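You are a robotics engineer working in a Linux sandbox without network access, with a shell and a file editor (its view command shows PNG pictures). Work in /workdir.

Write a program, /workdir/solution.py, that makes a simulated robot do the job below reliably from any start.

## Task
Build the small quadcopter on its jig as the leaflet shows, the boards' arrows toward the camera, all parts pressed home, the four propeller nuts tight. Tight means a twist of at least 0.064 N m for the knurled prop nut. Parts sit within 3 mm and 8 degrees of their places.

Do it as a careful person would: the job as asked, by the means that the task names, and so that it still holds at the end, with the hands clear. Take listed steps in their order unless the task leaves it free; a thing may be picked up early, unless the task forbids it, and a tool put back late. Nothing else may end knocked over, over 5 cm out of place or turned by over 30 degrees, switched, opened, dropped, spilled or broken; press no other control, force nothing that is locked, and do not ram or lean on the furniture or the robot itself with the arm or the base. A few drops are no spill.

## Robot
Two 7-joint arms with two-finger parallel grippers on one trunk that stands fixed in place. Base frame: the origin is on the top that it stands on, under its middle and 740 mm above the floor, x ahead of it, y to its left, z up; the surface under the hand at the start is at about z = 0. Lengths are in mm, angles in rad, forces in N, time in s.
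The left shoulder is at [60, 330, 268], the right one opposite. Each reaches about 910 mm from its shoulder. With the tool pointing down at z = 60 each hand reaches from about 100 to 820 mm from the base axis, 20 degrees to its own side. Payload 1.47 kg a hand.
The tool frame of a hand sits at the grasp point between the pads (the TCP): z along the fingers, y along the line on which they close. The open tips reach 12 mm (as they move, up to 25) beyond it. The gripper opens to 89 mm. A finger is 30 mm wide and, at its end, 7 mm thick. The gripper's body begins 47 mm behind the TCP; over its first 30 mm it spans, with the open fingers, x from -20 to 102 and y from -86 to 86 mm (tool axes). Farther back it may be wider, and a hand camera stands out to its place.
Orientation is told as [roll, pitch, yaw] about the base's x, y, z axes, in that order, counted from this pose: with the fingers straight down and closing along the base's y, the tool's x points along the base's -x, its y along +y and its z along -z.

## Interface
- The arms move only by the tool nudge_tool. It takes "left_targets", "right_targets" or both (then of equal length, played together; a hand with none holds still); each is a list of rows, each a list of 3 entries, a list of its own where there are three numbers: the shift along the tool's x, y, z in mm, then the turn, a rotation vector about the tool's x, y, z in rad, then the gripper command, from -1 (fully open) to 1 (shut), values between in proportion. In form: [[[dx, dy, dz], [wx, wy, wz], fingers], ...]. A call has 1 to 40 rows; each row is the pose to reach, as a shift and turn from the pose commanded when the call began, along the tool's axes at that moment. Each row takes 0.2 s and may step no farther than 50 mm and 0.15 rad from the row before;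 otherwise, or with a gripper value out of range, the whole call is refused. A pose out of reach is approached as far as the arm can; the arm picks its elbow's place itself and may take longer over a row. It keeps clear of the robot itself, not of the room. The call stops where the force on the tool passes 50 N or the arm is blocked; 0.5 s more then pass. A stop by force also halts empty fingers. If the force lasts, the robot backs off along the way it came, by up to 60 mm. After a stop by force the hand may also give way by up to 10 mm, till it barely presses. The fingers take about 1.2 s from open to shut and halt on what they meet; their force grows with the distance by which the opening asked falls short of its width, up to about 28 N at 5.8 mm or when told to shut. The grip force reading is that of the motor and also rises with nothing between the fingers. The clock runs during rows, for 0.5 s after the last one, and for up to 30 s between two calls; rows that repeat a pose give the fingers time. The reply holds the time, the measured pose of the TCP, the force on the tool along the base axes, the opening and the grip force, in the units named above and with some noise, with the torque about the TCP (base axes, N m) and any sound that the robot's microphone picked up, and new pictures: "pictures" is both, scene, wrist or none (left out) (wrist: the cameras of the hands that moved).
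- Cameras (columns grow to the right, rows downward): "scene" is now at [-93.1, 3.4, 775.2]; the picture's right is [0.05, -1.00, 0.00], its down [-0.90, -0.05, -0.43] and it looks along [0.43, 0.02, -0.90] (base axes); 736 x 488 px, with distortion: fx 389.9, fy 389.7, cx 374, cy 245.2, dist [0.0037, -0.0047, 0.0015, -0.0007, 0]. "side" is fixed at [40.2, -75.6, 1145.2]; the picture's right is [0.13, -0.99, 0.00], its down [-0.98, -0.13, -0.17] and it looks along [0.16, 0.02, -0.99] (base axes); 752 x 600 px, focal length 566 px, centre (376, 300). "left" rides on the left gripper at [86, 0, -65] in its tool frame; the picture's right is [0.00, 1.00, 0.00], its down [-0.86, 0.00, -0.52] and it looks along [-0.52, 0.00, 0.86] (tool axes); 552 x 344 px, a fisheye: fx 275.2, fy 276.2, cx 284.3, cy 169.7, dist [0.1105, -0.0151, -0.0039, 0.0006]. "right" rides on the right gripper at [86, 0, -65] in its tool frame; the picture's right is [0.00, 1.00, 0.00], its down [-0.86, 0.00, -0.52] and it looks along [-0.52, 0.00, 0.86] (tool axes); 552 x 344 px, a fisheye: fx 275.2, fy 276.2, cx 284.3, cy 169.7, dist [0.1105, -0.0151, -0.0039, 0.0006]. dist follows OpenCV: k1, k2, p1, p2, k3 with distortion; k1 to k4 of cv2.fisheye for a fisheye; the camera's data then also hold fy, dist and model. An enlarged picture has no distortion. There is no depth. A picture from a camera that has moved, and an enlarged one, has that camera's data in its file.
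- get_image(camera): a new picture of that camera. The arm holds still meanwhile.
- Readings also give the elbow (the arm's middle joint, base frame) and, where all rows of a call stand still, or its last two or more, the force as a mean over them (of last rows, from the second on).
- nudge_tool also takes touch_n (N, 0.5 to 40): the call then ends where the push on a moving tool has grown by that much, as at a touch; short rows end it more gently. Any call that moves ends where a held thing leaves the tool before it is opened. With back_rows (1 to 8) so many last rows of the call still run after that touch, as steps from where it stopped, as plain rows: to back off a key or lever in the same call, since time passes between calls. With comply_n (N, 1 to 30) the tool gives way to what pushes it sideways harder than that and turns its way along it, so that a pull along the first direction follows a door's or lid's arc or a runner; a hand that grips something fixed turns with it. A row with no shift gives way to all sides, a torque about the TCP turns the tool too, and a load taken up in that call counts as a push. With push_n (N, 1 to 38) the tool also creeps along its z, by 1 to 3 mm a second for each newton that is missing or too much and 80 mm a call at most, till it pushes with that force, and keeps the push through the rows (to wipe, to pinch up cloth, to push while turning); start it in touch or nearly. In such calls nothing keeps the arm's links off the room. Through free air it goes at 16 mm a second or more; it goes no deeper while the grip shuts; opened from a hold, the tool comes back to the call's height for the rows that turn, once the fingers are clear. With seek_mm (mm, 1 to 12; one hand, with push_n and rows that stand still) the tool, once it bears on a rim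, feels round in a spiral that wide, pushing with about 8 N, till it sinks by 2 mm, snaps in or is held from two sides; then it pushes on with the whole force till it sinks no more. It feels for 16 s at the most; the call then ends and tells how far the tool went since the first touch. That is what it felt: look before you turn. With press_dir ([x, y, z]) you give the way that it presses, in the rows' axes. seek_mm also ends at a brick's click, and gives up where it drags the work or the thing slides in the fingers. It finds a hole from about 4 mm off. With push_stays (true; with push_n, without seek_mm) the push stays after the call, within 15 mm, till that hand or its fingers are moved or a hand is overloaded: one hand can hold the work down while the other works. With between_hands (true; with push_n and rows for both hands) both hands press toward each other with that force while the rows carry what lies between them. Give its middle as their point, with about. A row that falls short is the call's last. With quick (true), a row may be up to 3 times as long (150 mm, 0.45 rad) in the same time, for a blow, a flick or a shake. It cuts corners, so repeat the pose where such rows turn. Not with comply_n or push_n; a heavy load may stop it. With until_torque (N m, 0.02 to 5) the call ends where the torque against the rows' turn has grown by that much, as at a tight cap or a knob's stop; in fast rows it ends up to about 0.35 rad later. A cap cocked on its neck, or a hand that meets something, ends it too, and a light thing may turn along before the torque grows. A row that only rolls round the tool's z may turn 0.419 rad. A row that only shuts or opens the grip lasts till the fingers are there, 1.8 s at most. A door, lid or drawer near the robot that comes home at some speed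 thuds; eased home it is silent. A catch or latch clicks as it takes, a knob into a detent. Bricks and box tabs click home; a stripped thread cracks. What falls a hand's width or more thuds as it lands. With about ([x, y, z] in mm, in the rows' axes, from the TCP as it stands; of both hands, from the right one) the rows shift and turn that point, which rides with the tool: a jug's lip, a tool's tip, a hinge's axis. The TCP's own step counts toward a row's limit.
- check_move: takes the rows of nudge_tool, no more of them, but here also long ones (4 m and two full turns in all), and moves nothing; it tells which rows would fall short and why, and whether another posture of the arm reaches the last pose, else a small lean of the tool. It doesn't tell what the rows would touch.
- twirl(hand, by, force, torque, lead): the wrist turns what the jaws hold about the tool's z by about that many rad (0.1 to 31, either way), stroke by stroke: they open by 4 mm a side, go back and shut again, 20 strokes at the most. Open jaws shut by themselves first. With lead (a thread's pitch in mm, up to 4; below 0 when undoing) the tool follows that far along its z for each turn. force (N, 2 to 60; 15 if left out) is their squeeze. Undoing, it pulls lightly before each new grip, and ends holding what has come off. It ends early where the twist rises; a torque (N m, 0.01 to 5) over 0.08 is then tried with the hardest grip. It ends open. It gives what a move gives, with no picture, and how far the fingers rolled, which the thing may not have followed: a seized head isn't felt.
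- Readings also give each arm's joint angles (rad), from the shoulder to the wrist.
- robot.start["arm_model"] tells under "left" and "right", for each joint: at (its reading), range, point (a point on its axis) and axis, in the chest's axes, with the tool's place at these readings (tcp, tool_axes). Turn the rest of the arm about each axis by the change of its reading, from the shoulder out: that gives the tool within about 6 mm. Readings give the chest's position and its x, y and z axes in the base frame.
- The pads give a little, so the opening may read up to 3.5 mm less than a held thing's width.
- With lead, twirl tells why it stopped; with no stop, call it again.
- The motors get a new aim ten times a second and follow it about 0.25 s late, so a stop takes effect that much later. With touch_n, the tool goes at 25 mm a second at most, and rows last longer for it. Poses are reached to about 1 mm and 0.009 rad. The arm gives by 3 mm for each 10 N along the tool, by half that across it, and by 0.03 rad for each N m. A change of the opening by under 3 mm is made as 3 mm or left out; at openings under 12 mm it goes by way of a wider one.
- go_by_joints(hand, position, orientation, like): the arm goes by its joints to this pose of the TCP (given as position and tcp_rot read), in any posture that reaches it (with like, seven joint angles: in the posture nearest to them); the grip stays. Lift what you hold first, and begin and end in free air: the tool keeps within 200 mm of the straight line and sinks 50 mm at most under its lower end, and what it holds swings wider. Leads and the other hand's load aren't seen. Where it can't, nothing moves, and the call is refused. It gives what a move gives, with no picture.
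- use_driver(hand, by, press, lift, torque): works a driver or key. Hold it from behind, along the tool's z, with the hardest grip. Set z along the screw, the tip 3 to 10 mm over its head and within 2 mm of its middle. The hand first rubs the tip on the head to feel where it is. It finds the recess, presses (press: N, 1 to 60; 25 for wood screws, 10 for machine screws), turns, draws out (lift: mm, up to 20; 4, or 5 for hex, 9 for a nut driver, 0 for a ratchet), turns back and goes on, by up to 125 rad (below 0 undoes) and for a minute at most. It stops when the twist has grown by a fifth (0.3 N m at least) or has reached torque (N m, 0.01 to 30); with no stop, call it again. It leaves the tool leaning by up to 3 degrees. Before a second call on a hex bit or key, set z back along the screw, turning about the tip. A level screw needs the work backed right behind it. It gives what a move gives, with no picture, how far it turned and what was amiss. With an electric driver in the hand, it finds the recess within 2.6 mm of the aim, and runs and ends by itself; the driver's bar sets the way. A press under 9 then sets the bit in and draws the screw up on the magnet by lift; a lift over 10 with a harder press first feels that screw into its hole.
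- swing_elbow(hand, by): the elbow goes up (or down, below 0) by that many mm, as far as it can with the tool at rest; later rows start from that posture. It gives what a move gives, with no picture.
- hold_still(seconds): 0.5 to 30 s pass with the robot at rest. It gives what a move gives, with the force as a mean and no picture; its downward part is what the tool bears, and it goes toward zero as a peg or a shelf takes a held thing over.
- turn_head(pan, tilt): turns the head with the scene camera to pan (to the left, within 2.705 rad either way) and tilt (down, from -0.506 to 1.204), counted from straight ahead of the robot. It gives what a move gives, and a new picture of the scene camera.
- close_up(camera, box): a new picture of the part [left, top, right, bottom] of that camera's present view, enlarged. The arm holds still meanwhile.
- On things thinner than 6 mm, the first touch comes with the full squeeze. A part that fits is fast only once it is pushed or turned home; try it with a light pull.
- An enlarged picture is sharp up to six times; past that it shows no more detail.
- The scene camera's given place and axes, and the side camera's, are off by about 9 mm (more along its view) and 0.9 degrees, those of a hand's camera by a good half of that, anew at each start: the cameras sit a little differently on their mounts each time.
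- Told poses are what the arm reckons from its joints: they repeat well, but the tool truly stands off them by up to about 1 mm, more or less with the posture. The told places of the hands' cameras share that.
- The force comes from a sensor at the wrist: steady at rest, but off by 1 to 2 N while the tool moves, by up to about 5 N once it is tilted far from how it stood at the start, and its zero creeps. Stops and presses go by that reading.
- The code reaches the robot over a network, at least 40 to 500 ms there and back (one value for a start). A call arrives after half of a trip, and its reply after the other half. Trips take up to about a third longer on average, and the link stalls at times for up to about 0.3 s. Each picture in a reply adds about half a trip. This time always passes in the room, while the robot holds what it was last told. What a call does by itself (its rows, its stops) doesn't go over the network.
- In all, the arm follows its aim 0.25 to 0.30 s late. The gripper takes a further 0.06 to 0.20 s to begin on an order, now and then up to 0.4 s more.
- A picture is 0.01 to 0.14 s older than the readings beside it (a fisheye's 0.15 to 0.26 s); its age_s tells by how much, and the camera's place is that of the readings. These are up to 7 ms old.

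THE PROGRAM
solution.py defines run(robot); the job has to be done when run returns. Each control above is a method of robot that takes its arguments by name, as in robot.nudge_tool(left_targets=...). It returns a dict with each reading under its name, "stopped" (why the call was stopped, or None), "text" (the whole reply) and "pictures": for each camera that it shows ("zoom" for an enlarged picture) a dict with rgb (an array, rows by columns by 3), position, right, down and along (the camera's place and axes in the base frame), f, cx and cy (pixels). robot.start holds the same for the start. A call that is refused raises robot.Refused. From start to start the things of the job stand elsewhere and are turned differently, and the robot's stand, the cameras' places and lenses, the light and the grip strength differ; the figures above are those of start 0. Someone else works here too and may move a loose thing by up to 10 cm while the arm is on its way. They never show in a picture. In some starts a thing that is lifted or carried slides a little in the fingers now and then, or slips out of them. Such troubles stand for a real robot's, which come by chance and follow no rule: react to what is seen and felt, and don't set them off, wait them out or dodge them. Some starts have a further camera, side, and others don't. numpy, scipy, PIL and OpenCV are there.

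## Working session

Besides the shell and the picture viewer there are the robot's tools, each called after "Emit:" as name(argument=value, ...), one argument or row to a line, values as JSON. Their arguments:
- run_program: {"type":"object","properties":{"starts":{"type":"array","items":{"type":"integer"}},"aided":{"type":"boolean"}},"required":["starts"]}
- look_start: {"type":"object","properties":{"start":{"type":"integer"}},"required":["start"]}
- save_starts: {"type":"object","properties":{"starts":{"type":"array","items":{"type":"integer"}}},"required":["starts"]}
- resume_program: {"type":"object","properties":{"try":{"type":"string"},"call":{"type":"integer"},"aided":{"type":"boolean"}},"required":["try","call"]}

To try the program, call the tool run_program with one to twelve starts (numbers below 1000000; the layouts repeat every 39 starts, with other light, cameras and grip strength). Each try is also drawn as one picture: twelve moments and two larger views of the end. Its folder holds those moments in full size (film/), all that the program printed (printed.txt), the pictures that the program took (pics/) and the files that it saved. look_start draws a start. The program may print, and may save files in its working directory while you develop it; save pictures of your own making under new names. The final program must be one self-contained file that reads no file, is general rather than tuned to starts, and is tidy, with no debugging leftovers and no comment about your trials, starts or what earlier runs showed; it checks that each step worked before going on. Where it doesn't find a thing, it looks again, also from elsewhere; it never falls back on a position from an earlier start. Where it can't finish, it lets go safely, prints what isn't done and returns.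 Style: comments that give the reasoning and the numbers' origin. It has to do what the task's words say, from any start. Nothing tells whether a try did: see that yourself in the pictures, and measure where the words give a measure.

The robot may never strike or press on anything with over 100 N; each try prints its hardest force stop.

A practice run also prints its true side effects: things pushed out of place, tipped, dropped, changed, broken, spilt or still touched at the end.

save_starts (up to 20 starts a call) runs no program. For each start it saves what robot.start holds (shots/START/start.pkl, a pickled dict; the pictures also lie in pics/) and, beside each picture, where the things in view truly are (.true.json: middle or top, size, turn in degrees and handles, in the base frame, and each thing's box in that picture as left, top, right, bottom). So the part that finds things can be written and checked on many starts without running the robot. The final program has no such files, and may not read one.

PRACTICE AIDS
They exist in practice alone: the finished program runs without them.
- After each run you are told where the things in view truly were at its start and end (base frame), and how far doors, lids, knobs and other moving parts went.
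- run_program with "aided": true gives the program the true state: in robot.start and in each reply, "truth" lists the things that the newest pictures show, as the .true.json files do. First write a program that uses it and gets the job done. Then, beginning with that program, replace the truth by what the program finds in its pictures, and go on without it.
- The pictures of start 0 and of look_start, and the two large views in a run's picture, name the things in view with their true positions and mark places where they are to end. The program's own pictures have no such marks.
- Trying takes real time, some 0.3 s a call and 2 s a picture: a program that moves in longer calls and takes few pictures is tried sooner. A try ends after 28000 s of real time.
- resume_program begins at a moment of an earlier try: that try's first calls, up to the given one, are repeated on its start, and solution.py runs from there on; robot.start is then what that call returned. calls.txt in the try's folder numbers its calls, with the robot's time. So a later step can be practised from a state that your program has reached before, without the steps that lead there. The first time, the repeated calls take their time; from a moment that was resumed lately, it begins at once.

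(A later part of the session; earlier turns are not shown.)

```bash
cd /workdir; cat src/75_handling.py src/55_room.py
```

```text
# ---------------------------------------------------------------------------------------------
# Handling a part: every step is checked by the fingers, the wrist's force or a picture.
# ---------------------------------------------------------------------------------------------

TIGHT = 0.064               # N m, as the task asks
THREAD_PITCH = 0.8          # of the M5 shafts


class Hands:
    def __init__(self, mover, lookout):
        self.mover, self.lookout, self.room = mover, lookout, mover.room
        self.held = None                    # the Move whose part has left the table and not arrived

    # Taking and carrying

    @staticmethod
    def holds(move):
        """The pads give, so the opening reads up to 3.5 mm under the part's width. One taken askew may turn."""
        if move.arm.squeeze < 8:
            move.arm.set_opening(0)
        return move.kind.sides[0][1] - 4.5 < move.arm.width < move.width + 1.5

    def check_hold(self, move):
        if not self.holds(move):
            raise Trouble(f"the {move.kind.name} has slipped out")

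    def ban(self, move, tool, reason):
        """Keeps the planner from choosing this pose of the hand again."""
        self.mover.failed.append((move.arm, tool))
        raise Trouble(reason)

    def pick(self, move):
        arm, part, kind, raised = move.arm, move.part, move.kind, self.mover.raised
        tool, opening = part.pose @ move.grip, move.width + 2 * move.margin
        part.measured = False               # whatever happens now, it needs a new look afterwards
        self.lookout.take_up(arm)
        self.mover.travel(arm, self.mover.lifted(arm, tool))
        arm.set_opening(opening)
        if not arm.can_glide(tool):
            self.ban(move, tool, f"the {arm.side} arm cannot get down to the {kind.name}")
        # A last look from just above, in the posture of the grasp, takes out the arm's own error
        # and shows whether someone has moved the part meanwhile.
        tips = carry(tool, hand_model(move.width, move.width)[1])[:, 2].min()
        rise = max(part.cloud()[:, 2].max(), 20) + 12 - tips
        if not arm.glide(raised(tool, rise), pace=25):
            self.ban(move, tool, f"the hand was stopped above the {kind.name}")
        view = arm.view(part.centre(), kind.radius + 8)
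        slope = 0.02 if kind is ANTENNA else 0.002
        slack = 1.5, 1.5, 0.2, slope, slope, 0.01 if kind.period else 0.001
        fit = best_fit(view, kind.shape, [part.pose], 4, slack, shift(*(part.pose @ sides_as_it_lies(part)[0])[:3, 3]))
        if fit.share < 0.4:
            raise Trouble(f"the {kind.name} has moved")
        part.pose = fit.pose
        tool = part.pose @ move.grip
        arm.glide(raised(tool, rise - 7), pace=10)
        if not arm.glide(tool, pace=2.5, touch_n=4):
            if arm.pose[2, 3] - tool[2, 3] > 2:
                self.ban(move, tool, f"the fingers met something beside the {kind.name}")
            arm.glide(shift(z=1.0) @ arm.pose)
        arm.set_opening(0)
        if not self.holds(move):
            arm.set_opening(opening)
            self.ban(move, tool, f"the fingers missed the {kind.name}")
        # The pads centre the part between them; along x and z it is where it lay.
        move.grip = move.taken = move.grip @ shift(*(inverse(tool) @ arm.pose)[:3, 3] * [1, 0, 1])
        self.room.loose.remove(part)
        self.held = move
        arm.glide(raised(arm.aim, 14), pace=5)
        self.check_hold(move)

    def carry_over(self, move, height):
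        """Carries the part to that height above its goal."""
        arm, tool, load = move.arm, move.goal @ move.grip, carry(inverse(move.grip), move.kind.cloud)
        self.mover.travel(arm, self.mover.lifted(arm, tool, load), load)
        self.check_hold(move)
        arrived = arm.glide(self.mover.raised(tool, height), pace=5, touch_n=8)
        self.check_hold(move)
        if not arrived:
            self.ban(move, tool, f"the {move.kind.name} was stopped on its way down")

    @staticmethod
    def measure_grip(move, view):
        """Finds in a picture how the part sits in the fingers; it may have slid or swung there."""
        arm = move.arm
        pads, expected = arm.pose @ shift(z=tip_reach(move.width) - 5), arm.pose @ inverse(move.taken)
        poses = [shift(z=-drop) @ pads @ turn(y=swing) @ inverse(pads) @ expected
                 for drop in (0, 2, -2, 4, 7) for swing in (0, -0.07, 0.07, -0.15, 0.15, -0.23, 0.23)]
        if move.kind is ANTENNA:
            # Hanging by its head, it swings far more readily than it slides.
            fits = [refine([view], ANTENNA.shape, expected, (0.4, 0.5, 0.4, 0.01, 0.1, 0.002), pads, start)
                    for start in poses[:21]]
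            fit = max(fits, key=lambda fit: fit.share)
        else:
            fit = best_fit(view, move.kind.shape, poses, 3, (1.0, 0.5, 0.5, 0.004, 0.008, 0.005), pads)
            # A picture tells distance poorly. Unless the part has plainly slid, it is as deep in the fingers as before.
            middle, fingers = carry(fit.pose, move.kind.middle), pads[:3, 2]
            sight, slid = middle - view.eye, (middle - carry(expected, move.kind.middle)) @ fingers
            if abs(slid) < 2.5:
                fit.pose = shift(*-sight * slid / (sight @ fingers)) @ fit.pose
        if fit.share > 0.4:
            move.grip = inverse(fit.pose) @ arm.pose

    # Setting down on the table

    def put_down(self, move, insist=False):
        arm, part = move.arm, move.part
        self.carry_over(move, 25)
        self.measure_grip(move, arm.view(carry(arm.pose @ inverse(move.grip), move.kind.middle), move.kind.radius + 8))
        tool = move.goal @ move.grip
        arm.glide(self.mover.raised(tool, 8), pace=10)
        if not arm.glide(shift(z=-1.5) @ tool, pace=0.8, touch_n=2.5):
            if arm.pose[2, 3] - tool[2, 3] > 4 and not insist:
                self.ban(move, tool, f"something lies under the {move.kind.name}")
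            arm.glide(shift(z=0.5) @ arm.pose)
        arm.set_opening(move.width + 2 * move.margin)
        self.held, part.pose = None, move.after
        self.room.loose.append(part)
        arm.glide(self.mover.raised(arm.aim, 35), pace=12)

    def recover(self):
        """Empties the hand after a trouble: puts the part back, or notes where it must have fallen."""
        move = self.held
        if move is None:
            return
        arm, part = move.arm, move.part
        arm.set_opening(0)
        if self.holds(move):
            move.goal = move.after = part.pose
            try:
                self.put_down(move, insist=True)
                return
            except Trouble:
                if self.holds(move):
                    raise
        print(f"The {move.kind.name} has fallen out of the fingers.")
        way = carry(arm.pose @ inverse(move.grip), move.kind.middle) - part.centre()
        self.room.loose.append(Part(move.kind, shift(*way[:2]) @ part.pose))
        self.held, self.mover.failed = None, []

    # Mounting

    def align(self, move):
        """Measures the part in the fingers and its seat in one picture, so that the camera's error cancels."""
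        arm, kind = move.arm, move.kind
        held, mouth = carry(arm.pose @ inverse(move.grip), kind.middle), move.goal[:3, 3] + [0, 0, move.seat.entry]
        view = arm.view((held + mouth) / 2, max(kind.radius + np.linalg.norm(held - mouth) / 2, 36))
        self.measure_grip(move, view)
        view.screens += placed(kind.shape, arm.pose @ inverse(move.grip))
        # The battery's seat is the deck, which has some play on its pins.
        shape = self.room.mounted[-1].shape() if kind is BATTERY else self.room.assembly()
        frame = refine([view], shape, arm.frame, (1, 1, 0.4, 0.001, 0.001, 0.002), shift(*move.goal[:3, 3])).pose
        move.goal = frame @ move.on_frame

    def height_on_seat(self, move, expected):
        """How far above its place a picture shows the part; inf if it does not show it there."""
        arm, kind = move.arm, move.kind
        view = arm.view(carry(move.goal, kind.middle), max(kind.radius + 10, 36))
        view.screens += placed(self.room.assembly(), move.goal @ inverse(move.on_frame))
        poses = [shift(z=height) @ move.goal for height in (expected, *np.arange(0, move.seat.entry + 2, 2.5))]
        fit = best_fit(view, kind.shape, poses, 1.5, (0.5, 0.5, 1.5, 0.01, 0.01, 0.03 if kind.period else 0.001))
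        return fit.pose[2, 3] - move.goal[2, 3] if fit.share > 0.4 else np.inf

    def is_beside_seat(self, move):
        """The antenna can slide off its socket's rim and come down as far outside, 10 mm off its axis."""
        arm = move.arm
        if move.kind is not ANTENNA:
            return False
        view = arm.view(carry(move.goal, ANTENNA.middle), ANTENNA.radius + 12)
        view.screens += placed(self.room.assembly(), move.goal @ inverse(move.on_frame))
        self.measure_grip(move, view)
        return np.linalg.norm((arm.pose @ inverse(move.grip) - move.goal)[:2, 3]) > 5

    def clear_of(self, move, height):
        """Lifts the open fingers till their tips are that high above the part's place."""
        rise = move.goal[2, 3] + height - move.arm.lowest()
        if rise > 1:
            move.arm.glide(shift(z=rise) @ move.arm.aim, pace=8)

    def insert(self, move):
        """Leads the part onto its seat and lets go.

        A picture is least sure along its sight, so further tries are shifted that way.
        """
        arm, seat, kind = move.arm, move.seat, move.kind
        self.carry_over(move, seat.entry + 14)
        for offset in (0, 1.1, -1.1, 0, 2.2, -2.2):
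            self.align(move)
            tool = shift(*levelled(arm.aim)[:3, 0] * offset) @ move.goal @ move.grip
            arm.glide(shift(z=seat.entry + 3) @ tool, pace=5)
            arm.heard_snap = False
            # The arm gives under the push, so the aim lies deeper.
            if arm.glide(shift(z=-2 - 0.7 * seat.push) @ tool, pace=1.2, touch_n=seat.push):
                arm.glide(shift(z=arm.pose[2, 3] - tool[2, 3]) @ tool, pace=4)
            self.check_hold(move)
            if arm.pose[2, 3] - tool[2, 3] < seat.let_go and not self.is_beside_seat(move):
                arm.set_opening(move.width + 2 * RELEASE_MARGIN)
                self.clear_of(move, kind.press[0] + 5.5 if kind.press else kind.cloud[:, 2].max() + 11)
                if self.height_on_seat(move, seat.rest) < seat.rest + 2.5:
                    self.held = None
                    return
                arm.glide(shift(z=seat.rest) @ tool, pace=2.5, touch_n=4)
                arm.set_opening(0)
            print(f"The {kind.name} did not go down; leading it on anew.")
            arm.glide(shift(z=seat.entry + 14) @ tool, pace=5)
            self.check_hold(move)
        raise Trouble(f"the {kind.name} does not go onto its seat")

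    @staticmethod
    def upright_over(move, height, opening):
        """The tool's pose with the fingers straight down and their tips that high above the part's place."""
        aside = (move.goal @ inverse(move.on_frame))[:3, 0] * move.seat.aside
        return shift(*move.goal[:3, 3] + aside + [0, 0, height + tip_reach(opening)]) @ levelled(move.arm.aim)

    def press(self, move):
        """Presses the part with the fingertips, harder step by step, till it snaps past its catch.

        The catches take 17 to 28 N. The arm gives on a slant, so each step takes back the drift.
        """
        arm = move.arm
        ready, home = (self.upright_over(move, height, 0) for height in move.kind.press)
        arm.glide(shift(z=max(5.5, arm.lowest() - move.goal[2, 3] - move.kind.press[0])) @ ready, pace=15)
        arm.glide(ready, pace=5)
        arm.set_opening(0)
        arm.glide(shift(z=5.5) @ home, pace=3)
        idle, aim = arm.force, home
        for _ in range(12):
            push = arm.force - idle
            aim = shift(*(home - arm.pose)[:2, 3] + 0.15 * push[:2], -np.clip((40 - push[2]) / 5, 1.5, 3.5)) @ aim
            arm.glide(aim, pace=1.5)
            left = arm.pose[2, 3] - home[2, 3]
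            if arm.heard_snap or arm.reply["stopped"] or (arm.force - idle)[2] > 36 or left < -3:
                break
        arm.glide(shift(z=left) @ home, pace=4)
        if arm.width > 5:
            arm.set_opening(move.width + 2 * RELEASE_MARGIN)
        arm.glide(shift(z=6.5) @ ready, pace=5)

    def snap_in(self, move):
        """Presses a part till it is heard to snap in. Failing that, a picture has to show it down."""
        for _ in range(3):
            if move.arm.heard_snap:
                return
            self.press(move)
        if not move.arm.heard_snap:
            move.arm.set_opening(FULL_OPENING / 2)
            if self.height_on_seat(move, 0) > 2.5:
                raise Hopeless(f"the {move.kind.name} cannot be pressed home")
            print(f"The {move.kind.name} is down, but was not heard to snap in.")

    def bears_twist(self, move):
        """Turns a nut on in small steps with the hardest grip. Tells whether it took the twist asked for."""
        arm = move.arm
        idle = arm.twist
        arm.set_opening(0)
        for _ in range(16):
            # A step adds 0.02 to 0.1 N m on a nut that is down.
            arm.glide(*[arm.aim @ turn(z=0.012)] * 3)
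            if arm.twist - idle > 1.3 * TIGHT:
                break
        tight = arm.twist - idle > 1.3 * TIGHT
        arm.set_opening(move.width + 8)
        return tight

    def tighten(self, move):
        """Tightens a nut. The fingers follow the thread and start anew each time, to stay off the blades."""
        arm = move.arm
        for _ in range(6):
            arm.glide(self.upright_over(move, 6.5, move.width), opening=move.width + 8, pace=8)
            if arm.twirl(by=31, force=15, torque=1.17 * TIGHT, lead=THREAD_PITCH):
                arm.glide(self.upright_over(move, 4, move.width), pace=8)
                if self.bears_twist(move):
                    self.clear_of(move, 25)
                    if self.height_on_seat(move, 0) < 2.5:
                        return
        raise Hopeless("the nut does not run down tight")
# ---------------------------------------------------------------------------------------------
# What stands where, and how near a hand would come to it.
# ---------------------------------------------------------------------------------------------

# In a close view true parts match with 0.5 to 0.9, from the head with 0.4 and more.
# Chance likenesses seldom reach 0.45.
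LEAST_MERIT, FAIR_MERIT, SURE_MERIT = 0.3, 0.42, 0.55
TALLEST_LOOSE = 32          # a guard
TALLEST_NEAR = 90           # the boxes by the leaflet and the finished quadcopter

# The workplace round the jig, x toward the robot and y to its right. The table's edge lies 395 mm
# before the jig and the wall as far behind it. The neighbouring places begin 450 mm to its left
# and 570 mm to its right, and their charts, 260 mm tall, a little farther out.
WORKPLACE = np.array([[-320, -460], [390, 560]])
BOUNDS = [box(200, 4000, 0, 2000, (-480, 0)), box(500, 1000, 0, 275, (-200, -1045)),
          box(400, 1000, 0, 275, (-300, 1085))]
# The cardboard boxes on either side of the leaflet, to within 15 mm. They look too like the table to be seen.
BOXES = [box(140, 132, 0, 80, (-296, -343)), box(120, 190, 0, 90, (-312, 410))]
# The right neighbour's tray of leads, with a row of plugs at each end.
BOXES += [box(235, 165, 0, 12, (-18, 530)), box(30, 150, 0, 50, (-120, 535)), box(30, 150, 0, 50, (85, 535))]


class Room:
    """The jig's surroundings, from the frame's pose, the head's view and the places of the arms' bases."""

    def __init__(self, frame, view, bases):
        self.frame, self.bases = frame, bases
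        self.table = frame @ shift(z=-FRAME_HEIGHT) @ turn(z=np.pi * (frame[0, 0] > 0))
        leaflet = find_leaflet(view, self.table)
        self.loose = []                     # Parts on the table
        self.mounted = []                   # Parts on the frame, in the frame's own axes
        self.rack = {}                      # solids under the propellers that were seen on pegs
        self.leaflet = placed(LEAFLET, leaflet)
        # The head's post: pedestal, neck, bracket and pole. Each arm's flange, column and plugs.
        self.plinths = [cylinder(102, 0, 62), cylinder(66, 62, 94), box(194, 50, 93, 120, (-21, 0)),
                        cylinder(72, 90, 128, (-84, 0)), rod((0, 0, 120), (-140, 0, 650), 32)]
        for x, y, _ in bases:
            self.plinths += [cylinder(128, 0, 10, (x, y)), cylinder(100, 0, 160, (x, y)), box(60, 60, 0, 55, (x - 75, y))]
        # Above the columns the shoulders swing.
        self.robot = list(self.plinths)
        for x, y, _ in bases:
            self.robot += [cylinder(130, 150, 200, (x, y)), cylinder(200, 200, 340, (x, y))]
        # The leaflet is only known from afar, so it counts as 3 mm nearer.
        self.tall = placed(LEAFLET, leaflet @ shift(3)) + self.robot + placed(BOUNDS + BOXES, self.table)
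        self.footprints = self.plinths + placed(BOXES, self.table) + placed([box(200, 400, 0, 9, (-115, 0))], leaflet)
        self.fixed_cloud = cloud_of(FRAME + JIG)
        self.overviews, self.last_sight = [], None

    def add(self, part):
        self.loose.append(part)
        if part.kind in PROPELLERS and part.pose[2, 3] > PEG_HEIGHT - 3 and part.merit > 0.5:
            self.rack[tuple(np.rint(part.pose[:2, 3] / 25))] = cylinder(92, 0, 8.5, part.pose[:2, 3])

    def assembly(self):
        """The frame with what is mounted, in its own axes."""
        return FRAME + [solid for part in self.mounted for solid in part.shape()]

    def on_table(self, points):
        """Which points lie where a part of the kit could."""
        local = carry(inverse(self.table), points)[:, :2]
        inside = np.all((local > WORKPLACE[0]) & (local < WORKPLACE[1]), axis=1)
        solids = self.footprints + placed(JIG[:1], self.frame)
        return inside & (np.min([solid.distance(points * [1, 1, 0] + [0, 0, 4]) for solid in solids], axis=0) > 5)

    def table_points(self, pitch):
        points = carry(self.table, grid_of(*(np.arange(*span, pitch) for span in WORKPLACE.T), [0]))
        return points[self.on_table(points)]

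    def needed(self, kind):
        return sum(seat.kind is kind for seat in SEATS) - sum(part.kind is kind for part in self.mounted)

    def wanting(self):
        """The kinds of which fewer have been seen for sure than are still needed."""
        return [kind for kind in KINDS
                if sum(part.kind is kind and part.merit > SURE_MERIT for part in self.loose) < self.needed(kind)]

    def likely(self):
        """The loose parts, without the doubtful sightings that exceed the number still needed."""
        return [part for part in self.loose if part.merit > SURE_MERIT or self.needed(part.kind) > sum(
            other.kind is part.kind and other.merit > part.merit for other in self.loose)]

    def cloud_near(self, point, without=()):
        """Points on all low things that a hand at this point could meet."""
        clouds = [carry(self.frame, cloud) for cloud in [self.fixed_cloud] + [p.cloud() for p in self.mounted]]
        clouds += [part.cloud() for part in self.likely() if part not in without]
        clouds += [cloud_of([solid], 5) for solid in self.rack.values()]
        points = np.vstack(clouds)
        # The hand widens upward, so tall things count from farther off.
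        return points[np.hypot(*(points - point)[:, :2].T) < 70 + 2.5 * points[:, 2]]

    def masked(self, view):
        """Where a view shows the quadcopter, its jig, the leaflet or the robot."""
        return view.covered(placed(self.assembly() + JIG, self.frame) + self.leaflet + self.plinths + view.screens, 1)

    def hidden(self, points, eye, screens=()):
        """Which points something tall hides from eye."""
        return np.any([solid.hides(points, eye) for solid in [*self.tall, *screens]], axis=0)

    @staticmethod
    def bare(view):
        return cv2.morphologyEx(view.tint("wood").astype(np.uint8), cv2.MORPH_CLOSE, np.ones((5, 5))) > 0

    def known(self, view):
        """Where a view shows bare table, the rack or a loose part that has been found."""
        solids = [solid for part in self.likely() for solid in part.shape()]
        return self.bare(view) | view.covered(solids + list(self.rack.values()), 3)

    def sight(self, view):
        """A view with the masks of where it shows nothing unknown, and where it is blocked."""
        fixed = view.covered(placed(self.assembly() + JIG, self.frame) + self.leaflet, 3)
        return view, self.known(view) | fixed, view.covered(view.screens, 2)

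    def seen_free(self, points):
        """Which points a camera has looked through. For low ones the newest sight decides."""
        free = np.zeros(len(points), bool)
        for view, clear, _ in self.overviews:
            free |= view.lookup(clear, points)
        if self.last_sight:
            view, clear, hidden = self.last_sight
            free &= ~view.lookup(~hidden, points) | (points[:, 2] > TALLEST_LOOSE)
            free |= view.lookup(clear & ~hidden, points)
        return free

    def gap_to_tall(self, points):
        return min(solid.distance(points).min() for solid in self.tall)

    def clearance(self, points):
        """How far these points of a hand and its load are from all that they could meet in passing."""
        return min(points[:, 2].min() - TALLEST_NEAR + 5, self.gap_to_tall(points))

    def risk(self, tool, opening, closed, cloud):
        """What it costs to have the hand at this pose among the points of cloud; inf: it would hit."""
        solids, points = hand_model(opening, closed)
        points, near = carry(tool, points), np.inf
        # The robot keeps its fingertips about 85 mm off the axes of the arms' bases.
        tips = carry(tool, grid_of([0], (-opening / 2 - 3, opening / 2 + 3), [tip_reach(opening)]))
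        leeway = min(np.hypot(*(tips - base)[:, :2].T).min() for base in self.bases) - 83
        if leeway < 0 or points[:, 2].min() < 0:
            return np.inf
        cloud = carry(inverse(tool), cloud)
        for solid in solids:
            close = cloud[np.abs(cloud[:, 2] - solid.pose[2, 3]) < np.linalg.norm(solid.half) + 10]
            near = min(near, solid.distance(close).min(initial=np.inf))
            if near < 0.6:
                return np.inf
        far = self.gap_to_tall(points)
        if far < 2:
            return np.inf
        unseen = ~self.seen_free(points[points[:, 2] < TALLEST_NEAR])
        return 10 * np.exp(-np.array([near / 2.5, far / 15, leeway / 8])).sum() + 0.25 * unseen.sum()
```

```bash
cd /workdir; cat src/50_arm.py src/58_moving.py
```

```text
# ---------------------------------------------------------------------------------------------
# The arms.
# ---------------------------------------------------------------------------------------------

FULL_OPENING = 89.0
FINGER_HALF_WIDTH = 16.0
HAND_CAMERA = shift(86, 0, -65)                     # its place in the tool frame
HAND_CAMERA_AXIS = np.array([-0.517, 0.0, 0.856])


class Trouble(Exception):
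    """A step did not go as planned and has to be tried anew."""


class Hopeless(Exception):
    """A step cannot be done."""


def tip_reach(opening):
    """How far the tips reach beyond the TCP; measured by touching the table."""
    return np.interp(opening, [0, 16, 28, 40, 55, 70, 89], [24.3, 25.2, 25.1, 24.2, 22.4, 18.7, 12.2])


def finger_shape(opening, closed=None):
    """The fingers with their links, and the room they pass in closing; measured in pictures."""
    closed = opening if closed is None else closed
    tip, shape = tip_reach(closed), []
    for side in (1, -1):
        for width, thickness, back, front in ((32, 7, 41, 0), (20, 13.7, 48, 10.5)):
            inner, outer = closed / 2, opening / 2 + thickness
            shape.append(box(width, outer - inner, tip - back, tip - front, (0, side * (inner + outer) / 2)))
        shape.append(rod((0, side * (opening / 2 + 10), tip - 51), (0, side * (opening / 2 + 43), tip - 70), 14))
    return shape


@functools.lru_cache(None)
def hand_model(opening, closed):
    """The hand up to the wrist, as solids and as points."""
    fingers = finger_shape(opening, closed)
    body = [box(55, 104, -100, -47, (3.5, 0)), box(76, 104, -155, -100), box(26, 60, -121, -82, (-46, 0)),
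            box(76, 34, -100, -64, (69, 0)), cylinder(96, -290, -155)]
    return fingers + body, np.vstack([cloud_of(fingers, 5), cloud_of(body, 16)])


class Kinematics:
    """The arm model that the robot tells, used to choose postures."""

    def __init__(self, model, chest):
        self.at, self.limits = np.array(model["at"]), np.array(model["range"])
        self.points = np.array(model["point"]) + chest
        self.axes = unit(np.array(model["axis"]))
        self.tool = shift(*(np.array(model["tcp"]) + chest))
        self.tool[:3, :3] = Rotation.from_matrix(np.array(model["tool_axes"]).T).as_matrix()
        self.base = self.points[0] * [1, 1, 0]

    def forward(self, q):
        """The tool's pose, and a point on each joint's axis with that axis."""
        chain, points, axes = np.eye(4), [], []
        for point, axis, angle in zip(self.points, self.axes, q - self.at):
            points.append(chain[:3, :3] @ point + chain[:3, 3])
            axes.append(chain[:3, :3] @ axis)
            joint = turn(*(axis * angle))
            joint[:3, 3] = point - joint[:3, :3] @ point
            chain = chain @ joint
        return chain @ self.tool, np.array(points), np.array(axes)

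    def _solve(self, pose, swivel):
        """Joint angles for a pose with the elbow up and the third joint at swivel, or None."""
        x, y, _ = pose[:3, 3] - 200 * pose[:3, 2] - self.base
        q = np.array([np.arctan2(y, x) * self.axes[0, 2] - swivel, 0.2, swivel, 2.1, 0, 1.0, 0])
        q[6] = as_step(inverse(self.forward(q)[0]) @ pose)[5] * np.sign(self.axes[6] @ self.tool[:3, 2])
        free = [0, 1, 3, 4, 5, 6]
        for _ in range(30):
            now, points, axes = self.forward(q)
            error = np.r_[(pose - now)[:3, 3] / 300, cv2.Rodrigues(pose[:3, :3] @ now[:3, :3].T)[0].ravel()]
            if np.abs(error).max() < 2e-3:
                q[[0, 4, 6]] = wrap(q[[0, 4, 6]])
                return q
            slopes = np.vstack([np.cross(axes, now[:3, 3] - points).T / 300, axes.T])[:, free]
            step = slopes.T @ np.linalg.solve(slopes @ slopes.T + 1e-4 * np.eye(6), error)
            q[free] += step / max(1.0, np.abs(step).max() / 0.4)
        return None

    def posture(self, pose, reserve=1.0):
        """Joint angles for a pose, or None. With the full reserve, the arm can work round the pose.

        Near the base the elbow folds fully; swinging it aside gains some room there.
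        """
        spare = reserve * np.array([0.1, 0.1, 0.1, 0.01, 0.1, 0.1, 0.2])
        for swivel in (0.0, 0.4, -0.4, 0.8, -0.8):
            q = self._solve(pose, swivel)
            if q is None or q[3] < 0.35 + 0.4 * reserve or abs(q[6]) > self.limits[6, 1] - spare[6]:
                return None
            if np.all(q > self.limits[:, 0] + spare) and np.all(q < self.limits[:, 1] - spare):
                return q
        return None


class Arm:
    """One arm with its gripper and hand camera."""

    def __init__(self, robot, side):
        self.robot, self.side = robot, side
        self.kin = Kinematics(robot.start["arm_model"][side], np.array(robot.start["chest position"]))
        self.lens = robot.start["pictures"][side]
        self.mount = np.eye(4)              # error of the told camera, in the tool frame
        self.frame = None                   # the frame's pose as this arm measures it
        self.wood = WOOD_RATIOS
        self.allowed = {}                   # the robot's answers about poses near its body
        self.heard_snap = False
        self.note(robot.start)
        self.aim = self.pose                # the commanded pose, which rows count from
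        self.opening = self.width           # the commanded opening

    def note(self, reply):
        self.reply = reply
        self.pose = shift(*reply[self.side + "_position"])
        self.pose[:3, :3] = Rotation.from_euler("xyz", reply[self.side + "_tcp_rot"]).as_matrix()
        self.pose = self.pose @ FINGERS_DOWN
        self.q = np.array(reply[self.side + "_joint angles"])
        self.width = reply[self.side + "_grip_width"]
        self.squeeze = reply[self.side + "_gripper_force"]
        self.force = np.array(reply[self.side + "_ft_force"])
        self.twist = reply[self.side + "_wrist_torque"][2]
        self.heard_snap |= "heard: snap" in reply["text"]
        return reply

    def _rows(self, steps, opening):
        grip = float(np.clip(1 - 2 * opening / FULL_OPENING, -1, 1))
        return {self.side + "_targets": [[step[:3].tolist(), step[3:].tolist(), grip] for step in steps]}

    def _line(self, poses, pace):
        """Rows along straight lines through the poses, at most pace mm and 0.14 rad apart."""
        steps, last, back = [], self.aim, inverse(self.aim)
        for pose in poses:
            step = as_step(inverse(last) @ pose)
            count = int(max(1, np.ceil(np.linalg.norm(step[:3]) / pace), np.ceil(np.linalg.norm(step[3:]) / 0.14)))
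            count = min(count, 40 // len(poses))
            steps += [as_step(back @ last @ as_pose(step * i / count)) for i in range(1, count + 1)]
            last = pose
        return self._rows(steps, self.opening)

    def can_glide(self, pose):
        return "fall short" not in self.robot.check_move(**self._line([pose], 1000))["text"]

    def is_allowed(self, pose, opening):
        """Whether the robot's own check finds any posture for the pose."""
        key = round(opening), *np.rint(pose[:3] * [20, 20, 20, 0.3]).ravel()
        if key not in self.allowed:
            text = self.robot.check_move(**self._rows([as_step(inverse(self.aim) @ pose)], opening))["text"]
            self.allowed[key] = "no clear posture" not in text
        return self.allowed[key]

    def _arrived(self, pose):
        """Tells whether a move reached the pose, and works out what is commanded now.

        A stop leaves that on the move's line. An arm that presses stands off it, by up to 0.7 mm
        for each newton; one that is off without pressing has fallen short and stays where it is.
        """
        line, way = (pose - self.aim)[:3, 3], (self.pose - self.aim)[:3, 3]
        if self.reply["stopped"]:
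            pose = self.aim @ as_pose(as_step(inverse(self.aim) @ pose) * (way @ line) / max(line @ line, 1.0))
        off = as_step(inverse(pose) @ self.pose)
        give = 0.0 if self.reply["stopped"] else np.linalg.norm(self.force)
        near = np.linalg.norm(off[:3]) < 3 + 0.8 * give and np.linalg.norm(off[3:]) < 0.03 + 0.003 * give
        self.aim = pose if near else self.pose
        return near and not self.reply["stopped"]

    def glide(self, *poses, opening=None, pace=45.0, **options):
        """Moves in straight lines. Tells whether the last pose was reached."""
        if opening is not None:
            self.opening = opening
        self.note(self.robot.nudge_tool(**self._line(poses, pace), **options))
        return self._arrived(poses[-1])

    def set_opening(self, opening):
        self.glide(self.aim, opening=opening)
        return self.width

    def lowest(self):
        """The height of the fingers' lowest corner."""
        return carry(self.aim, hand_model(round(self.opening), round(self.opening))[1])[:, 2].min()

    def twirl(self, **options):
        """Turns what is between the fingers. Tells whether its twist ended that."""
        self.note(self.robot.twirl(hand=self.side, **options))
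        self.aim, self.opening = self.pose, self.width
        return "twist" in (self.reply["stopped"] or "")

    def swing(self, pose, q):
        """Goes by the joints into posture q. Tells whether it got there.

        Where turning all joints evenly would lead the tool 200 mm off the straight line, or 50 mm
        under it, the robot takes a way of its own, blind to the room. So a wide arc is halved.
        """
        halfway = self.kin.forward((self.q + q) / 2)[0]
        if np.linalg.norm((halfway - (self.pose + pose) / 2)[:3, 3] * [1, 1, 3]) > 120:
            return self.swing(halfway, (self.q + q) / 2) and self.swing(pose, q)
        angles = Rotation.from_matrix((pose @ FINGERS_DOWN)[:3, :3]).as_euler("xyz")
        try:
            self.note(self.robot.go_by_joints(hand=self.side, position=pose[:3, 3].tolist(),
                                              orientation=angles.tolist(), like=q.tolist()))
        except self.robot.Refused:
            return False
        return self._arrived(pose)

    def photo(self, point, radius):
        """An enlarged picture from the hand camera of what lies within radius of a point."""
        lens = self.lens
        ray = carry(inverse(self.pose @ self.mount @ HAND_CAMERA), point)
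        ray = np.array([ray[1], ray @ np.cross(HAND_CAMERA_AXIS, [0, 1, 0]), ray @ HAND_CAMERA_AXIS])
        angle = np.arctan2(np.hypot(*ray[:2]), ray[2])
        bent = angle * (1 + sum(k * angle ** (2 * i + 2) for i, k in enumerate(lens["dist"])))
        middle = np.array([lens["cx"], lens["cy"]]) + lens["f"] * bent * unit(ray[:2])
        size = np.array(lens["rgb"].shape[1::-1])
        half = np.clip(lens["f"] * np.arctan(radius / np.linalg.norm(ray)), 26, size[1] / 2 - 1)
        middle = np.clip(middle, half, size - half)
        reply = self.robot.close_up(camera=self.side, box=np.r_[middle - half, middle + half].tolist())
        return reply["pictures"]["zoom"]

    def view(self, point, radius):
        """The same as a View, with the camera's error taken out and the fingers as screens."""
        return View(self.photo(point, radius), self.pose @ self.mount @ inverse(self.pose),
                    placed(finger_shape(self.width + 3), self.pose), self.wood)


# ---------------------------------------------------------------------------------------------
# Getting about. One arm works at a time, while the other waits aside.
# ---------------------------------------------------------------------------------------------

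ARM_CHANGE_COST = 4


class Mover:
    def __init__(self, robot):
        self.arms = [Arm(robot, "left"), Arm(robot, "right")]
        self.active = None                  # the arm that is not parked
        self.room = None                    # known after the first look round
        self.failed = []                    # (arm, tool pose) that turned out not to work

    @staticmethod
    def parking(arm):
        """A pose high up beside the robot, out of the head's sight and the other arm's way."""
        side = np.sign(arm.kin.base[1])
        return shift(*(arm.kin.base + [-34, 430 * side, 400])) @ turn(z=0.05 * side) @ FINGERS_DOWN

    def use(self, arm):
        """Makes this the working arm (or none) and parks the other."""
        if self.active not in (None, arm):
            self.travel(self.active, self.parking(self.active))
        self.active = arm

    @staticmethod
    def hand_points(opening, load=None):
        """Points on the hand and on its load, in the tool frame."""
        points = hand_model(10 * int(opening / 10 + 1), 20)[1][::2]
        return points if load is None else np.vstack([points, load[::4]])

    def raised(self, tool, height):
        """The pose that much higher. Close by the robot's body a tilted hand backs out along its fingers."""
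        if min(solid.distance(tool[None, :3, 3])[0] for solid in self.room.plinths) < 70:
            return tool @ shift(z=height / tool[2, 2])
        return shift(z=height) @ tool

    def lifted(self, arm, tool, load=None):
        """The pose above this one at which hand and load pass over all low things."""
        lowest = carry(tool, self.hand_points(arm.opening, load))[:, 2].min()
        return self.raised(tool, max(0.0, TALLEST_NEAR + 13 - lowest))

    def workable(self, arm, tool, opening):
        """Whether the arm can take this pose, with the fingers that far open, and rise from it."""
        for other, pose in self.failed:
            if (other is arm and np.linalg.norm((pose - tool)[:2, 3]) < 30
                    and np.linalg.norm(as_step(inverse(pose) @ tool)[3:]) < 0.5):
                return False
        poses = tool, self.lifted(arm, tool)
        if any(arm.kin.posture(pose) is None for pose in poses):
            return False
        # Near its body the robot has limits of its own, so it is asked.
        if min(solid.distance(carry(tool, [[0, 0, -60]]))[0] for solid in self.room.robot) > 120:
            return True
        between = [self.raised(tool, height) for height in (15, 45) if tool[2, 3] + height < poses[1][2, 3]]
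        return all(arm.is_allowed(pose, opening) for pose in [*poses, *between])

    def arm_cost(self, arm, tool):
        """Changing arms and long turns take time; the ends of the reach and the other arm cramp it.

        So does the head's pole, which the forearm passes at x = -85. An arm that has failed is liked less.
        """
        cost = 0.3 * abs(wrap(heading(tool) - heading(arm.aim))) if arm is self.active else ARM_CHANGE_COST
        forearm = np.linspace(arm.kin.base, tool[:3, 3], 12)
        cost += max(0, 190 - np.hypot(forearm[:, 0] + 85, forearm[:, 1]).min()) / 12
        cost += 2 * sum(other is arm for other, _ in self.failed)
        for other in self.arms:
            reach = np.hypot(*(tool[:3, 3] - other.kin.base)[:2])
            cost += max(0, 250 - reach) / 20 + max(0, reach - 620) / 25 if other is arm else max(0, 260 - reach) / 14
        return cost

    @staticmethod
    def routes(arm, goal):
        """Ways to a goal as lists of poses: the direct one, then ever higher ones, also drawn in.

        A tilted hand swings out wide as the wrist turns, so it may be set upright for the way.
        """
        def drawn_in(pose):
            out = (pose[:3, 3] - arm.kin.base) * [1, 1, 0]
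            return shift(*(380 * unit(out) - out)) @ pose

        yield [goal]
        for height in (190, 260, 340, 410):
            first, last = (shift(z=max(0.0, height - pose[2, 3])) @ pose for pose in (arm.aim, goal))
            if min(lean(first), lean(last)) < np.pi - 0.3:
                yield [shift(*pose[:3, 3]) @ levelled(pose) for pose in (first, last)] + [goal]
            leaving = [], [first], [first, drawn_in(first)], [drawn_in(first)]
            arriving = [], [last], [drawn_in(last), last], [drawn_in(last)]
            for out, back in sorted(itertools.product(leaving, arriving), key=lambda ways: len(ways[0] + ways[1]))[1:]:
                yield out + back + [goal]

    def legs(self, arm, route, points, least):
        """(pose, posture) for each leg of a route, or None if it passes nearer to something than least.

        Short and upright legs go in a straight line and have no posture; the others go by the joints.
        """
        legs, here, now = [], arm.aim, arm.q
        shares = np.linspace(0.06, 0.94, 12)
        for pose in route:
            way, step = (pose - here)[:3, 3], as_step(inverse(here) @ pose)
            q = next((q for q in (arm.kin.posture(pose, reserve) for reserve in (1.0, 0.2)) if q is not None), None)
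            if q is None:
                return None
            straight = np.linalg.norm(way[:2]) < 70 and np.linalg.norm(step[3:]) < 0.3 and abs(q[6] - now[6]) < 1.5
            passed = (here @ as_pose(share * step) if straight else arm.kin.forward(now + share * (q - now))[0]
                      for share in shares)
            if any(self.room.clearance(carry(tool, points)) < least for tool in passed):
                return None
            if np.abs(step).max() > 1e-3:
                legs.append((pose, None if straight else q))
            here, now = pose, q
        return legs

    def travel(self, arm, goal, load=None):
        """Lifts the hand and brings it to a pose in free air."""
        start = self.lifted(arm, arm.aim, load)
        if start[2, 3] > arm.aim[2, 3] + 6 and not arm.glide(start, pace=30):
            raise Trouble(f"the {arm.side} hand was stopped on its way up")
        points = self.hand_points(arm.opening, load)
        # Where start or goal lie close to something, the way need not keep farther off than they do.
        least = min([8] + [self.room.clearance(carry(pose, points)) - 3 for pose in (arm.aim, goal)])
        plans = (self.legs(arm, route, points, least) for route in self.routes(arm, goal))
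        for legs in itertools.islice((legs for legs in plans if legs is not None), 6):
            if all(arm.glide(pose) if q is None else arm.swing(pose, q) for pose, q in legs):
                return
            if arm.reply["stopped"]:
                break
        self.failed.append((arm, goal))
        raise Trouble(f"the {arm.side} hand did not get through")
```

```bash
cd /workdir; for s in 0 1 2 3 4 7 8 10; do echo "== $s"; grep -E "DROP|LOST|TROUBLE" runs/030_start$s/log.txt | sed -E "s/'box.*//" | cut -c1-260; done
```

```text
== 0
[44 88s 173r] DROP nut frame 0.02 from [332.5   48.84   5.  ] {'name': 'knurled prop nut', 'centre': [197.0, 43.0, 7.0], 'size': [17.0, 16.0, 14.0], 'yaw': -115.0, 'tilt': 0, 'foot_top_z': [0.0, 14.0]}
[69 122s 216r] DROP camera table 1.19 from [169.73 -77.44   5.  ] {'name': 'camera', 'centre': [77.0, -19.0, 11.0], 'size': [19.0, 28.0, 21.0], 'yaw': 44.0, 'tilt': 180, 'foot_top_z': [0.0, 21.0]}
[101 167s 266r] DROP nut table 0.53 from [193.34 -97.02   5.  ] {'name': 'knurled prop nut', 'centre': [190.0, -90.0, 8.0], 'size': [17.0, 16.0, 14.0], 'yaw': 41.0, 'tilt': 90, 'foot_top_z': [-3.0, 20.0]}
[129 215s 323r] DROP battery table 0.9 from [300.91 218.24   5.  ] {'name': 'small battery', 'centre': [306.0, 183.0, 12.0], 'size': [30.0, 60.0, 23.0], 'yaw': -4.0, 'tilt': 0, 'foot_top_z': [0.0, 23.0]}
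[155 258s 371r] DROP orange propeller frame 0.23 from [319.97   1.82   5.  ] {'name': 'orange propeller', 'centre': [313.0, 2.0, 26.0], 'size': [76.0, 15.0, 9.0], 'yaw': 27.0, 'tilt': 173, 'foot_top_z': [17.0, 35.0]}
[179 296s 422r] TROUBLE the left hand did not get through
[199 331s 457r] DROP receiver table 0.84 from [ 264.55 -161.21    5.  ] {'name': 'receiver', 'centre': [199.0, -153.0, 9.0], 'size': [18.0, 12.0, 18.0], 'yaw': 167.0, 'tilt': 0, 'foot_top_z': [0.0, 18.0]}
[215 354s 485r] TROUBLE the guard has moved
== 1
[42 70s 121r] DROP nut rack 0.57 from [456.43  89.29   5.  ] {'name': 'knurled prop nut', 'centre': [308.0, 62.0, 7.0], 'size': [17.0, 16.0, 14.0], 'yaw': -87.0, 'tilt': 0, 'foot_top_z': [0.0, 14.0]}
[75 107s 178r] DROP flight control board table 1.02 from [226.91  22.12   5.  ] {'name': 'flight control board', 'centre': [224.0, -68.0, 5.0], 'size': [38.0, 38.0, 9.0], 'yaw': -53.0, 'tilt': 180, 'foot_top_z': [0.0, 9.0]}
[103 140s 222r] DROP battery frame 0.27 from [359.43 301.55   5.  ] {'name': 'small battery', 'centre': [317.0, 330.0, 22.0], 'size': [30.0, 60.0, 23.0], 'yaw': 50.0, 'tilt': 145, 'foot_top_z': [0.0, 44.0]}
[128 174s 267r] DROP teal propeller rack 0.58 from [446.75  67.78   5.  ] {'name': 'teal propeller', 'centre': [428.0, 41.0, 14.0], 'size': [76.0, 15.0, 9.0], 'yaw': 165.0, 'tilt': 180, 'foot_top_z': [9.0, 18.0]}
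[158 222s 324r] DROP deck table 0.65 from [203.59  27.36   5.  ] {'name': 'battery deck', 'centre': [233.0, 41.0, 7.0], 'size': [36.0, 98.0, 14.0], 'yaw': -148.0, 'tilt': 0, 'foot_top_z': [0.0, 14.0]}
[187 264s 377r] DROP guard frame 0.55 from [350.77 257.04   5.  ] {'name': 'propeller guard', 'centre': [359.0, 472.0, 15.0], 'size': [88.0, 85.0, 30.0], 'yaw': 155.0, 'tilt': 0, 'foot_top_z': [0.0, 30.0]}
== 2
[45 98s 178r] DROP nut table 0.75 from [ 315.4 -211.3    5. ] {'name': 'knurled prop nut', 'centre': [309.0, -169.0, 8.0], 'size': [17.0, 16.0, 14.0], 'yaw': -169.0, 'tilt': 90, 'foot_top_z': [-2.0, 19.0]}
[75 137s 226r] DROP video board table 0.55 from [423.99 331.68   5.  ] {'name': 'video board', 'centre': [488.0, 332.0, 5.0], 'size': [38.0, 38.0, 9.0], 'yaw': -6.0, 'tilt': 180, 'foot_top_z': [0.0, 9.0]}
[103 186s 280r] DROP camera table 0.91 from [ 312.61 -249.71    5.  ] {'name': 'camera', 'centre': [331.0, -177.0, 14.0], 'size': [19.0, 28.0, 21.0], 'yaw': 140.0, 'tilt': 90, 'foot_top_z': [0.0, 28.0]}
[132 230s 331r] DROP battery rack 0.21 from [ 427.63 -195.07    5.  ] {'name': 'small battery', 'centre': [459.0, -216.0, 21.0], 'size': [30.0, 60.0, 23.0], 'yaw': 131.0, 'tilt': 0, 'foot_top_z': [9.0, 32.0]}
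[171 314s 422r] DROP orange propeller table 0.6 from [ 290.67 -264.9     5.  ] {'name': 'orange propeller', 'centre': [307.0, -278.0, 5.0], 'size': [76.0, 15.0, 9.0], 'yaw': 52.0, 'tilt': 0, 'foot_top_z': [0.0, 9.0]}
[200 369s 480r] DROP deck table 1.11 from [443.44 203.39   5.  ] {'name': 'battery deck', 'centre': [507.0, 251.0, 7.0], 'size': [36.0, 98.0, 14.0], 'yaw': 50.0, 'tilt': 180, 'foot_top_z': [0.0, 14.0]}
[239 429s 540r] DROP receiver frame 0.37 from [342.42 -42.03   5.  ] {'name': 'receiver', 'centre': [433.0, -55.0, 9.0], 'size': [18.0, 12.0, 18.0], 'yaw': 135.0, 'tilt': 180, 'foot_top_z': [0.0, 18.0]}
[265 475s 588r] DROP guard rack 0.02 from [ 420.02 -201.88    5.  ] {'name': 'propeller guard', 'centre': [331.0, 263.0, 15.0], 'size': [88.0, 85.0, 30.0], 'yaw': 93.0, 'tilt': 0, 'foot_top_z': [0.0, 30.0]}
== 3
[47 92s 188r] DROP speed control board table 0.58 from [148.79  98.16   5.  ] {'name': 'speed control board', 'centre': [35.0, 100.0, 5.0], 'size': [38.0, 38.0, 9.0], 'yaw': 55.0, 'tilt': 0, 'foot_top_z': [0.0, 9.0]}
[79 124s 228r] DROP camera frame 0.44 from [355.21  60.06   5.  ] {'name': 'camera', 'centre': [396.0, 109.0, 10.0], 'size': [19.0, 28.0, 21.0], 'yaw': 86.0, 'tilt': 90, 'foot_top_z': [0.0, 19.0]}
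[112 177s 299r] DROP battery table 1.06 from [155.52  98.24   5.  ] {'name': 'small battery', 'centre': [176.0, 97.0, 12.0], 'size': [30.0, 60.0, 23.0], 'yaw': 86.0, 'tilt': 0, 'foot_top_z': [0.0, 23.0]}
[141 216s 348r] DROP teal propeller table 1.16 from [384.08 329.51   5.  ] {'name': 'teal propeller', 'centre': [307.0, 404.0, 5.0], 'size': [76.0, 15.0, 9.0], 'yaw': -26.0, 'tilt': 180, 'foot_top_z': [0.0, 9.0]}
[168 255s 395r] DROP deck table 1.06 from [355.86 -44.85   5.  ] {'name': 'battery deck', 'centre': [407.0, -14.0, 34.0], 'size': [36.0, 98.0, 14.0], 'yaw': -54.0, 'tilt': 163, 'foot_top_z': [11.0, 56.0]}
[197 300s 448r] DROP receiver rack 0.56 from [ 352.43 -217.75    5.  ] {'name': 'receiver', 'centre': [292.0, -217.0, 6.0], 'size': [18.0, 12.0, 18.0], 'yaw': -90.0, 'tilt': 90, 'foot_top_z': [0.0, 12.0]}
[225 341s 496r] DROP guard table 1.19 from [477.2  315.41   5.  ] {'name': 'propeller guard', 'centre': [272.0, 354.0, 15.0], 'size': [88.0, 85.0, 30.0], 'yaw': 135.0, 'tilt': 0, 'foot_top_z': [0.0, 30.0]}
== 4
[48 102s 177r] DROP nut table 1.4 from [ 221.69 -126.56    5.  ] {'name': 'knurled prop nut', 'centre': [127.0, -65.0, 7.0], 'size': [17.0, 16.0, 14.0], 'yaw': 7.0, 'tilt': 0, 'foot_top_z': [0.0, 14.0]}
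[72 136s 221r] TROUBLE the left hand did not get through
[93 173s 261r] DROP nut table 1.43 from [356.1  248.49   5.  ] {'name': 'knurled prop nut', 'centre': [294.0, 296.0, 8.0], 'size': [17.0, 16.0, 14.0], 'yaw': 140.0, 'tilt': 90, 'foot_top_z': [-3.0, 20.0]}
[123 223s 317r] DROP battery table 0.67 from [361.8  258.26   5.  ] {'name': 'small battery', 'centre': [509.0, 234.0, 15.0], 'size': [30.0, 60.0, 23.0], 'yaw': 29.0, 'tilt': 90, 'foot_top_z': [0.0, 30.0]}
[162 303s 406r] DROP orange propeller table 0.97 from [ 292.93 -254.09    5.  ] {'name': 'orange propeller', 'centre': [341.0, -329.0, 5.0], 'size': [76.0, 15.0, 9.0], 'yaw': 86.0, 'tilt': 3, 'foot_top_z': [-2.0, 12.0]}
[194 364s 466r] DROP deck frame 0.31 from [373.13  45.46   5.  ] {'name': 'battery deck', 'centre': [387.0, 70.0, 31.0], 'size': [36.0, 98.0, 14.0], 'yaw': -138.0, 'tilt': 146, 'foot_top_z': [1.0, 61.0]}
[220 403s 513r] TROUBLE the receiver has moved
[252 466s 568r] DROP guard table 1.38 from [403.65 315.62   5.  ] {'name': 'propeller guard', 'centre': [256.0, 329.0, 15.0], 'size': [88.0, 85.0, 30.0], 'yaw': -52.0, 'tilt': 0, 'foot_top_z': [0.0, 30.0]}
== 7
[44 90s 174r] DROP nut table 1.09 from [292.21 106.49   5.  ] {'name': 'knurled prop nut', 'centre': [329.0, 102.0, 8.0], 'size': [17.0, 16.0, 14.0], 'yaw': -112.0, 'tilt': 90, 'foot_top_z': [-2.0, 19.0]}
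[77 143s 240r] DROP camera table 1.33 from [255.56  95.97   5.  ] {'name': 'camera', 'centre': [276.0, 204.0, 11.0], 'size': [19.0, 28.0, 21.0], 'yaw': -36.0, 'tilt': 0, 'foot_top_z': [0.0, 21.0]}
[113 211s 325r] TROUBLE the right hand did not get through
[137 259s 372r] DROP battery rack 0.03 from [420.05 -72.14   5.  ] {'name': 'small battery', 'centre': [426.0, -87.0, 24.0], 'size': [30.0, 60.0, 23.0], 'yaw': 77.0, 'tilt': 90, 'foot_top_z': [9.0, 39.0]}
[161 298s 418r] TROUBLE the left hand did not get through
[188 348s 471r] TROUBLE the left hand did not get through
[210 378s 502r] DROP nut table 0.65 from [272.26 122.82   5.  ] {'name': 'knurled prop nut', 'centre': [254.0, 89.0, 8.0], 'size': [17.0, 16.0, 14.0], 'yaw': 90.0, 'tilt': 90, 'foot_top_z': [-3.0, 20.0]}
[239 419s 547r] DROP receiver frame 0.05 from [368.88 233.46   5.  ] {'name': 'receiver', 'centre': [536.0, 208.0, 6.0], 'size': [18.0, 12.0, 18.0], 'yaw': -45.0, 'tilt': 90, 'foot_top_z': [0.0, 12.0]}
[264 455s 587r] DROP guard rack 0.19 from [437.41 -75.77   5.  ] {'name': 'propeller guard', 'centre': [232.0, 367.0, 15.0], 'size': [88.0, 85.0, 30.0], 'yaw': 1.0, 'tilt': 0, 'foot_top_z': [0.0, 30.0]}
== 8
[44 90s 180r] DROP nut table 0.81 from [241.8  155.02   5.  ] {'name': 'knurled prop nut', 'centre': [251.0, 131.0, 8.0], 'size': [17.0, 16.0, 14.0], 'yaw': 172.0, 'tilt': 90, 'foot_top_z': [0.0, 16.0]}
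[71 132s 231r] DROP video board table 0.87 from [267.93  51.7    5.  ] {'name': 'video board', 'centre': [253.0, 189.0, 5.0], 'size': [38.0, 38.0, 9.0], 'yaw': 54.0, 'tilt': 180, 'foot_top_z': [0.0, 9.0]}
[96 169s 275r] DROP camera frame 0.11 from [436.93 295.1    5.  ] {'name': 'camera', 'centre': [392.0, 363.0, 12.0], 'size': [19.0, 28.0, 21.0], 'yaw': 77.0, 'tilt': 76, 'foot_top_z': [-2.0, 27.0]}
[121 204s 321r] DROP nut rack 0.55 from [414.02 -63.02   5.  ] {'name': 'knurled prop nut', 'centre': [493.0, -122.0, 7.0], 'size': [17.0, 16.0, 14.0], 'yaw': 122.0, 'tilt': 0, 'foot_top_z': [0.0, 14.0]}
[146 241s 364r] DROP battery table 0.67 from [268.53  35.94   5.  ] {'name': 'small battery', 'centre': [340.0, -66.0, 12.0], 'size': [30.0, 60.0, 23.0], 'yaw': -171.0, 'tilt': 180, 'foot_top_z': [0.0, 23.0]}
[172 281s 411r] DROP orange propeller table 0.71 from [264.42  26.55   5.  ] {'name': 'orange propeller', 'centre': [203.0, 41.0, 5.0], 'size': [76.0, 15.0, 9.0], 'yaw': 110.0, 'tilt': 180, 'foot_top_z': [0.0, 9.0]}
[201 330s 461r] DROP deck table 0.94 from [276.82 -27.     5.  ] {'name': 'battery deck', 'centre': [275.0, 47.0, 7.0], 'size': [36.0, 98.0, 14.0], 'yaw': 67.0, 'tilt': 0, 'foot_top_z': [0.0, 14.0]}
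[239 400s 540r] DROP nut frame 0.07 from [349.55 202.49   5.  ] {'name': 'knurled prop nut', 'centre': [251.0, 131.0, 8.0], 'size': [17.0, 16.0, 14.0], 'yaw': 172.0, 'tilt': 90, 'foot_top_z': [0.0, 16.0]}
[269 454s 594r] DROP guard table 0.93 from [473.47 477.06   5.  ] {'name': 'propeller guard', 'centre': [312.0, 459.0, 15.0], 'size': [88.0, 85.0, 30.0], 'yaw': -24.0, 'tilt': 0, 'foot_top_z': [0.0, 30.0]}
== 10
[42 88s 173r] DROP nut frame 0.5 from [341.82 317.     5.  ] {'name': 'knurled prop nut', 'centre': [310.0, 127.0, 7.0], 'size': [17.0, 16.0, 14.0], 'yaw': -148.0, 'tilt': 0, 'foot_top_z': [0.0, 14.0]}
[67 126s 222r] DROP flight control board rack 0.5 from [440.81  30.46   5.  ] {'name': 'flight control board', 'centre': [444.0, 28.0, 22.0], 'size': [38.0, 38.0, 9.0], 'yaw': -131.0, 'tilt': 28, 'foot_top_z': [9.0, 35.0]}
[99 168s 274r] DROP camera table 1.39 from [321.22  54.04   5.  ] {'name': 'camera', 'centre': [354.0, 84.0, 11.0], 'size': [19.0, 28.0, 21.0], 'yaw': -45.0, 'tilt': 0, 'foot_top_z': [0.0, 21.0]}
[126 204s 319r] DROP battery table 1.36 from [289.65   6.84   5.  ] {'name': 'small battery', 'centre': [301.0, -130.0, 15.0], 'size': [30.0, 60.0, 23.0], 'yaw': -164.0, 'tilt': 90, 'foot_top_z': [0.0, 30.0]}
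[151 239s 361r] DROP orange propeller frame 0.36 from [426.13 286.97   5.  ] {'name': 'orange propeller', 'centre': [458.0, 273.0, 16.0], 'size': [76.0, 15.0, 9.0], 'yaw': -18.0, 'tilt': 154, 'foot_top_z': [0.0, 32.0]}
[177 280s 409r] DROP deck rack 0.15 from [418.1   19.74   5.  ] {'name': 'battery deck', 'centre': [381.0, 3.0, 19.0], 'size': [36.0, 98.0, 14.0], 'yaw': -43.0, 'tilt': 14, 'foot_top_z': [0.0, 38.0]}
[206 317s 454r] DROP receiver table 0.64 from [277.34  35.53   5.  ] {'name': 'receiver', 'centre': [286.0, 132.0, 9.0], 'size': [18.0, 12.0, 18.0], 'yaw': 68.0, 'tilt': 0, 'foot_top_z': [0.0, 18.0]}
[228 350s 499r] TROUBLE the left hand did not get through
```

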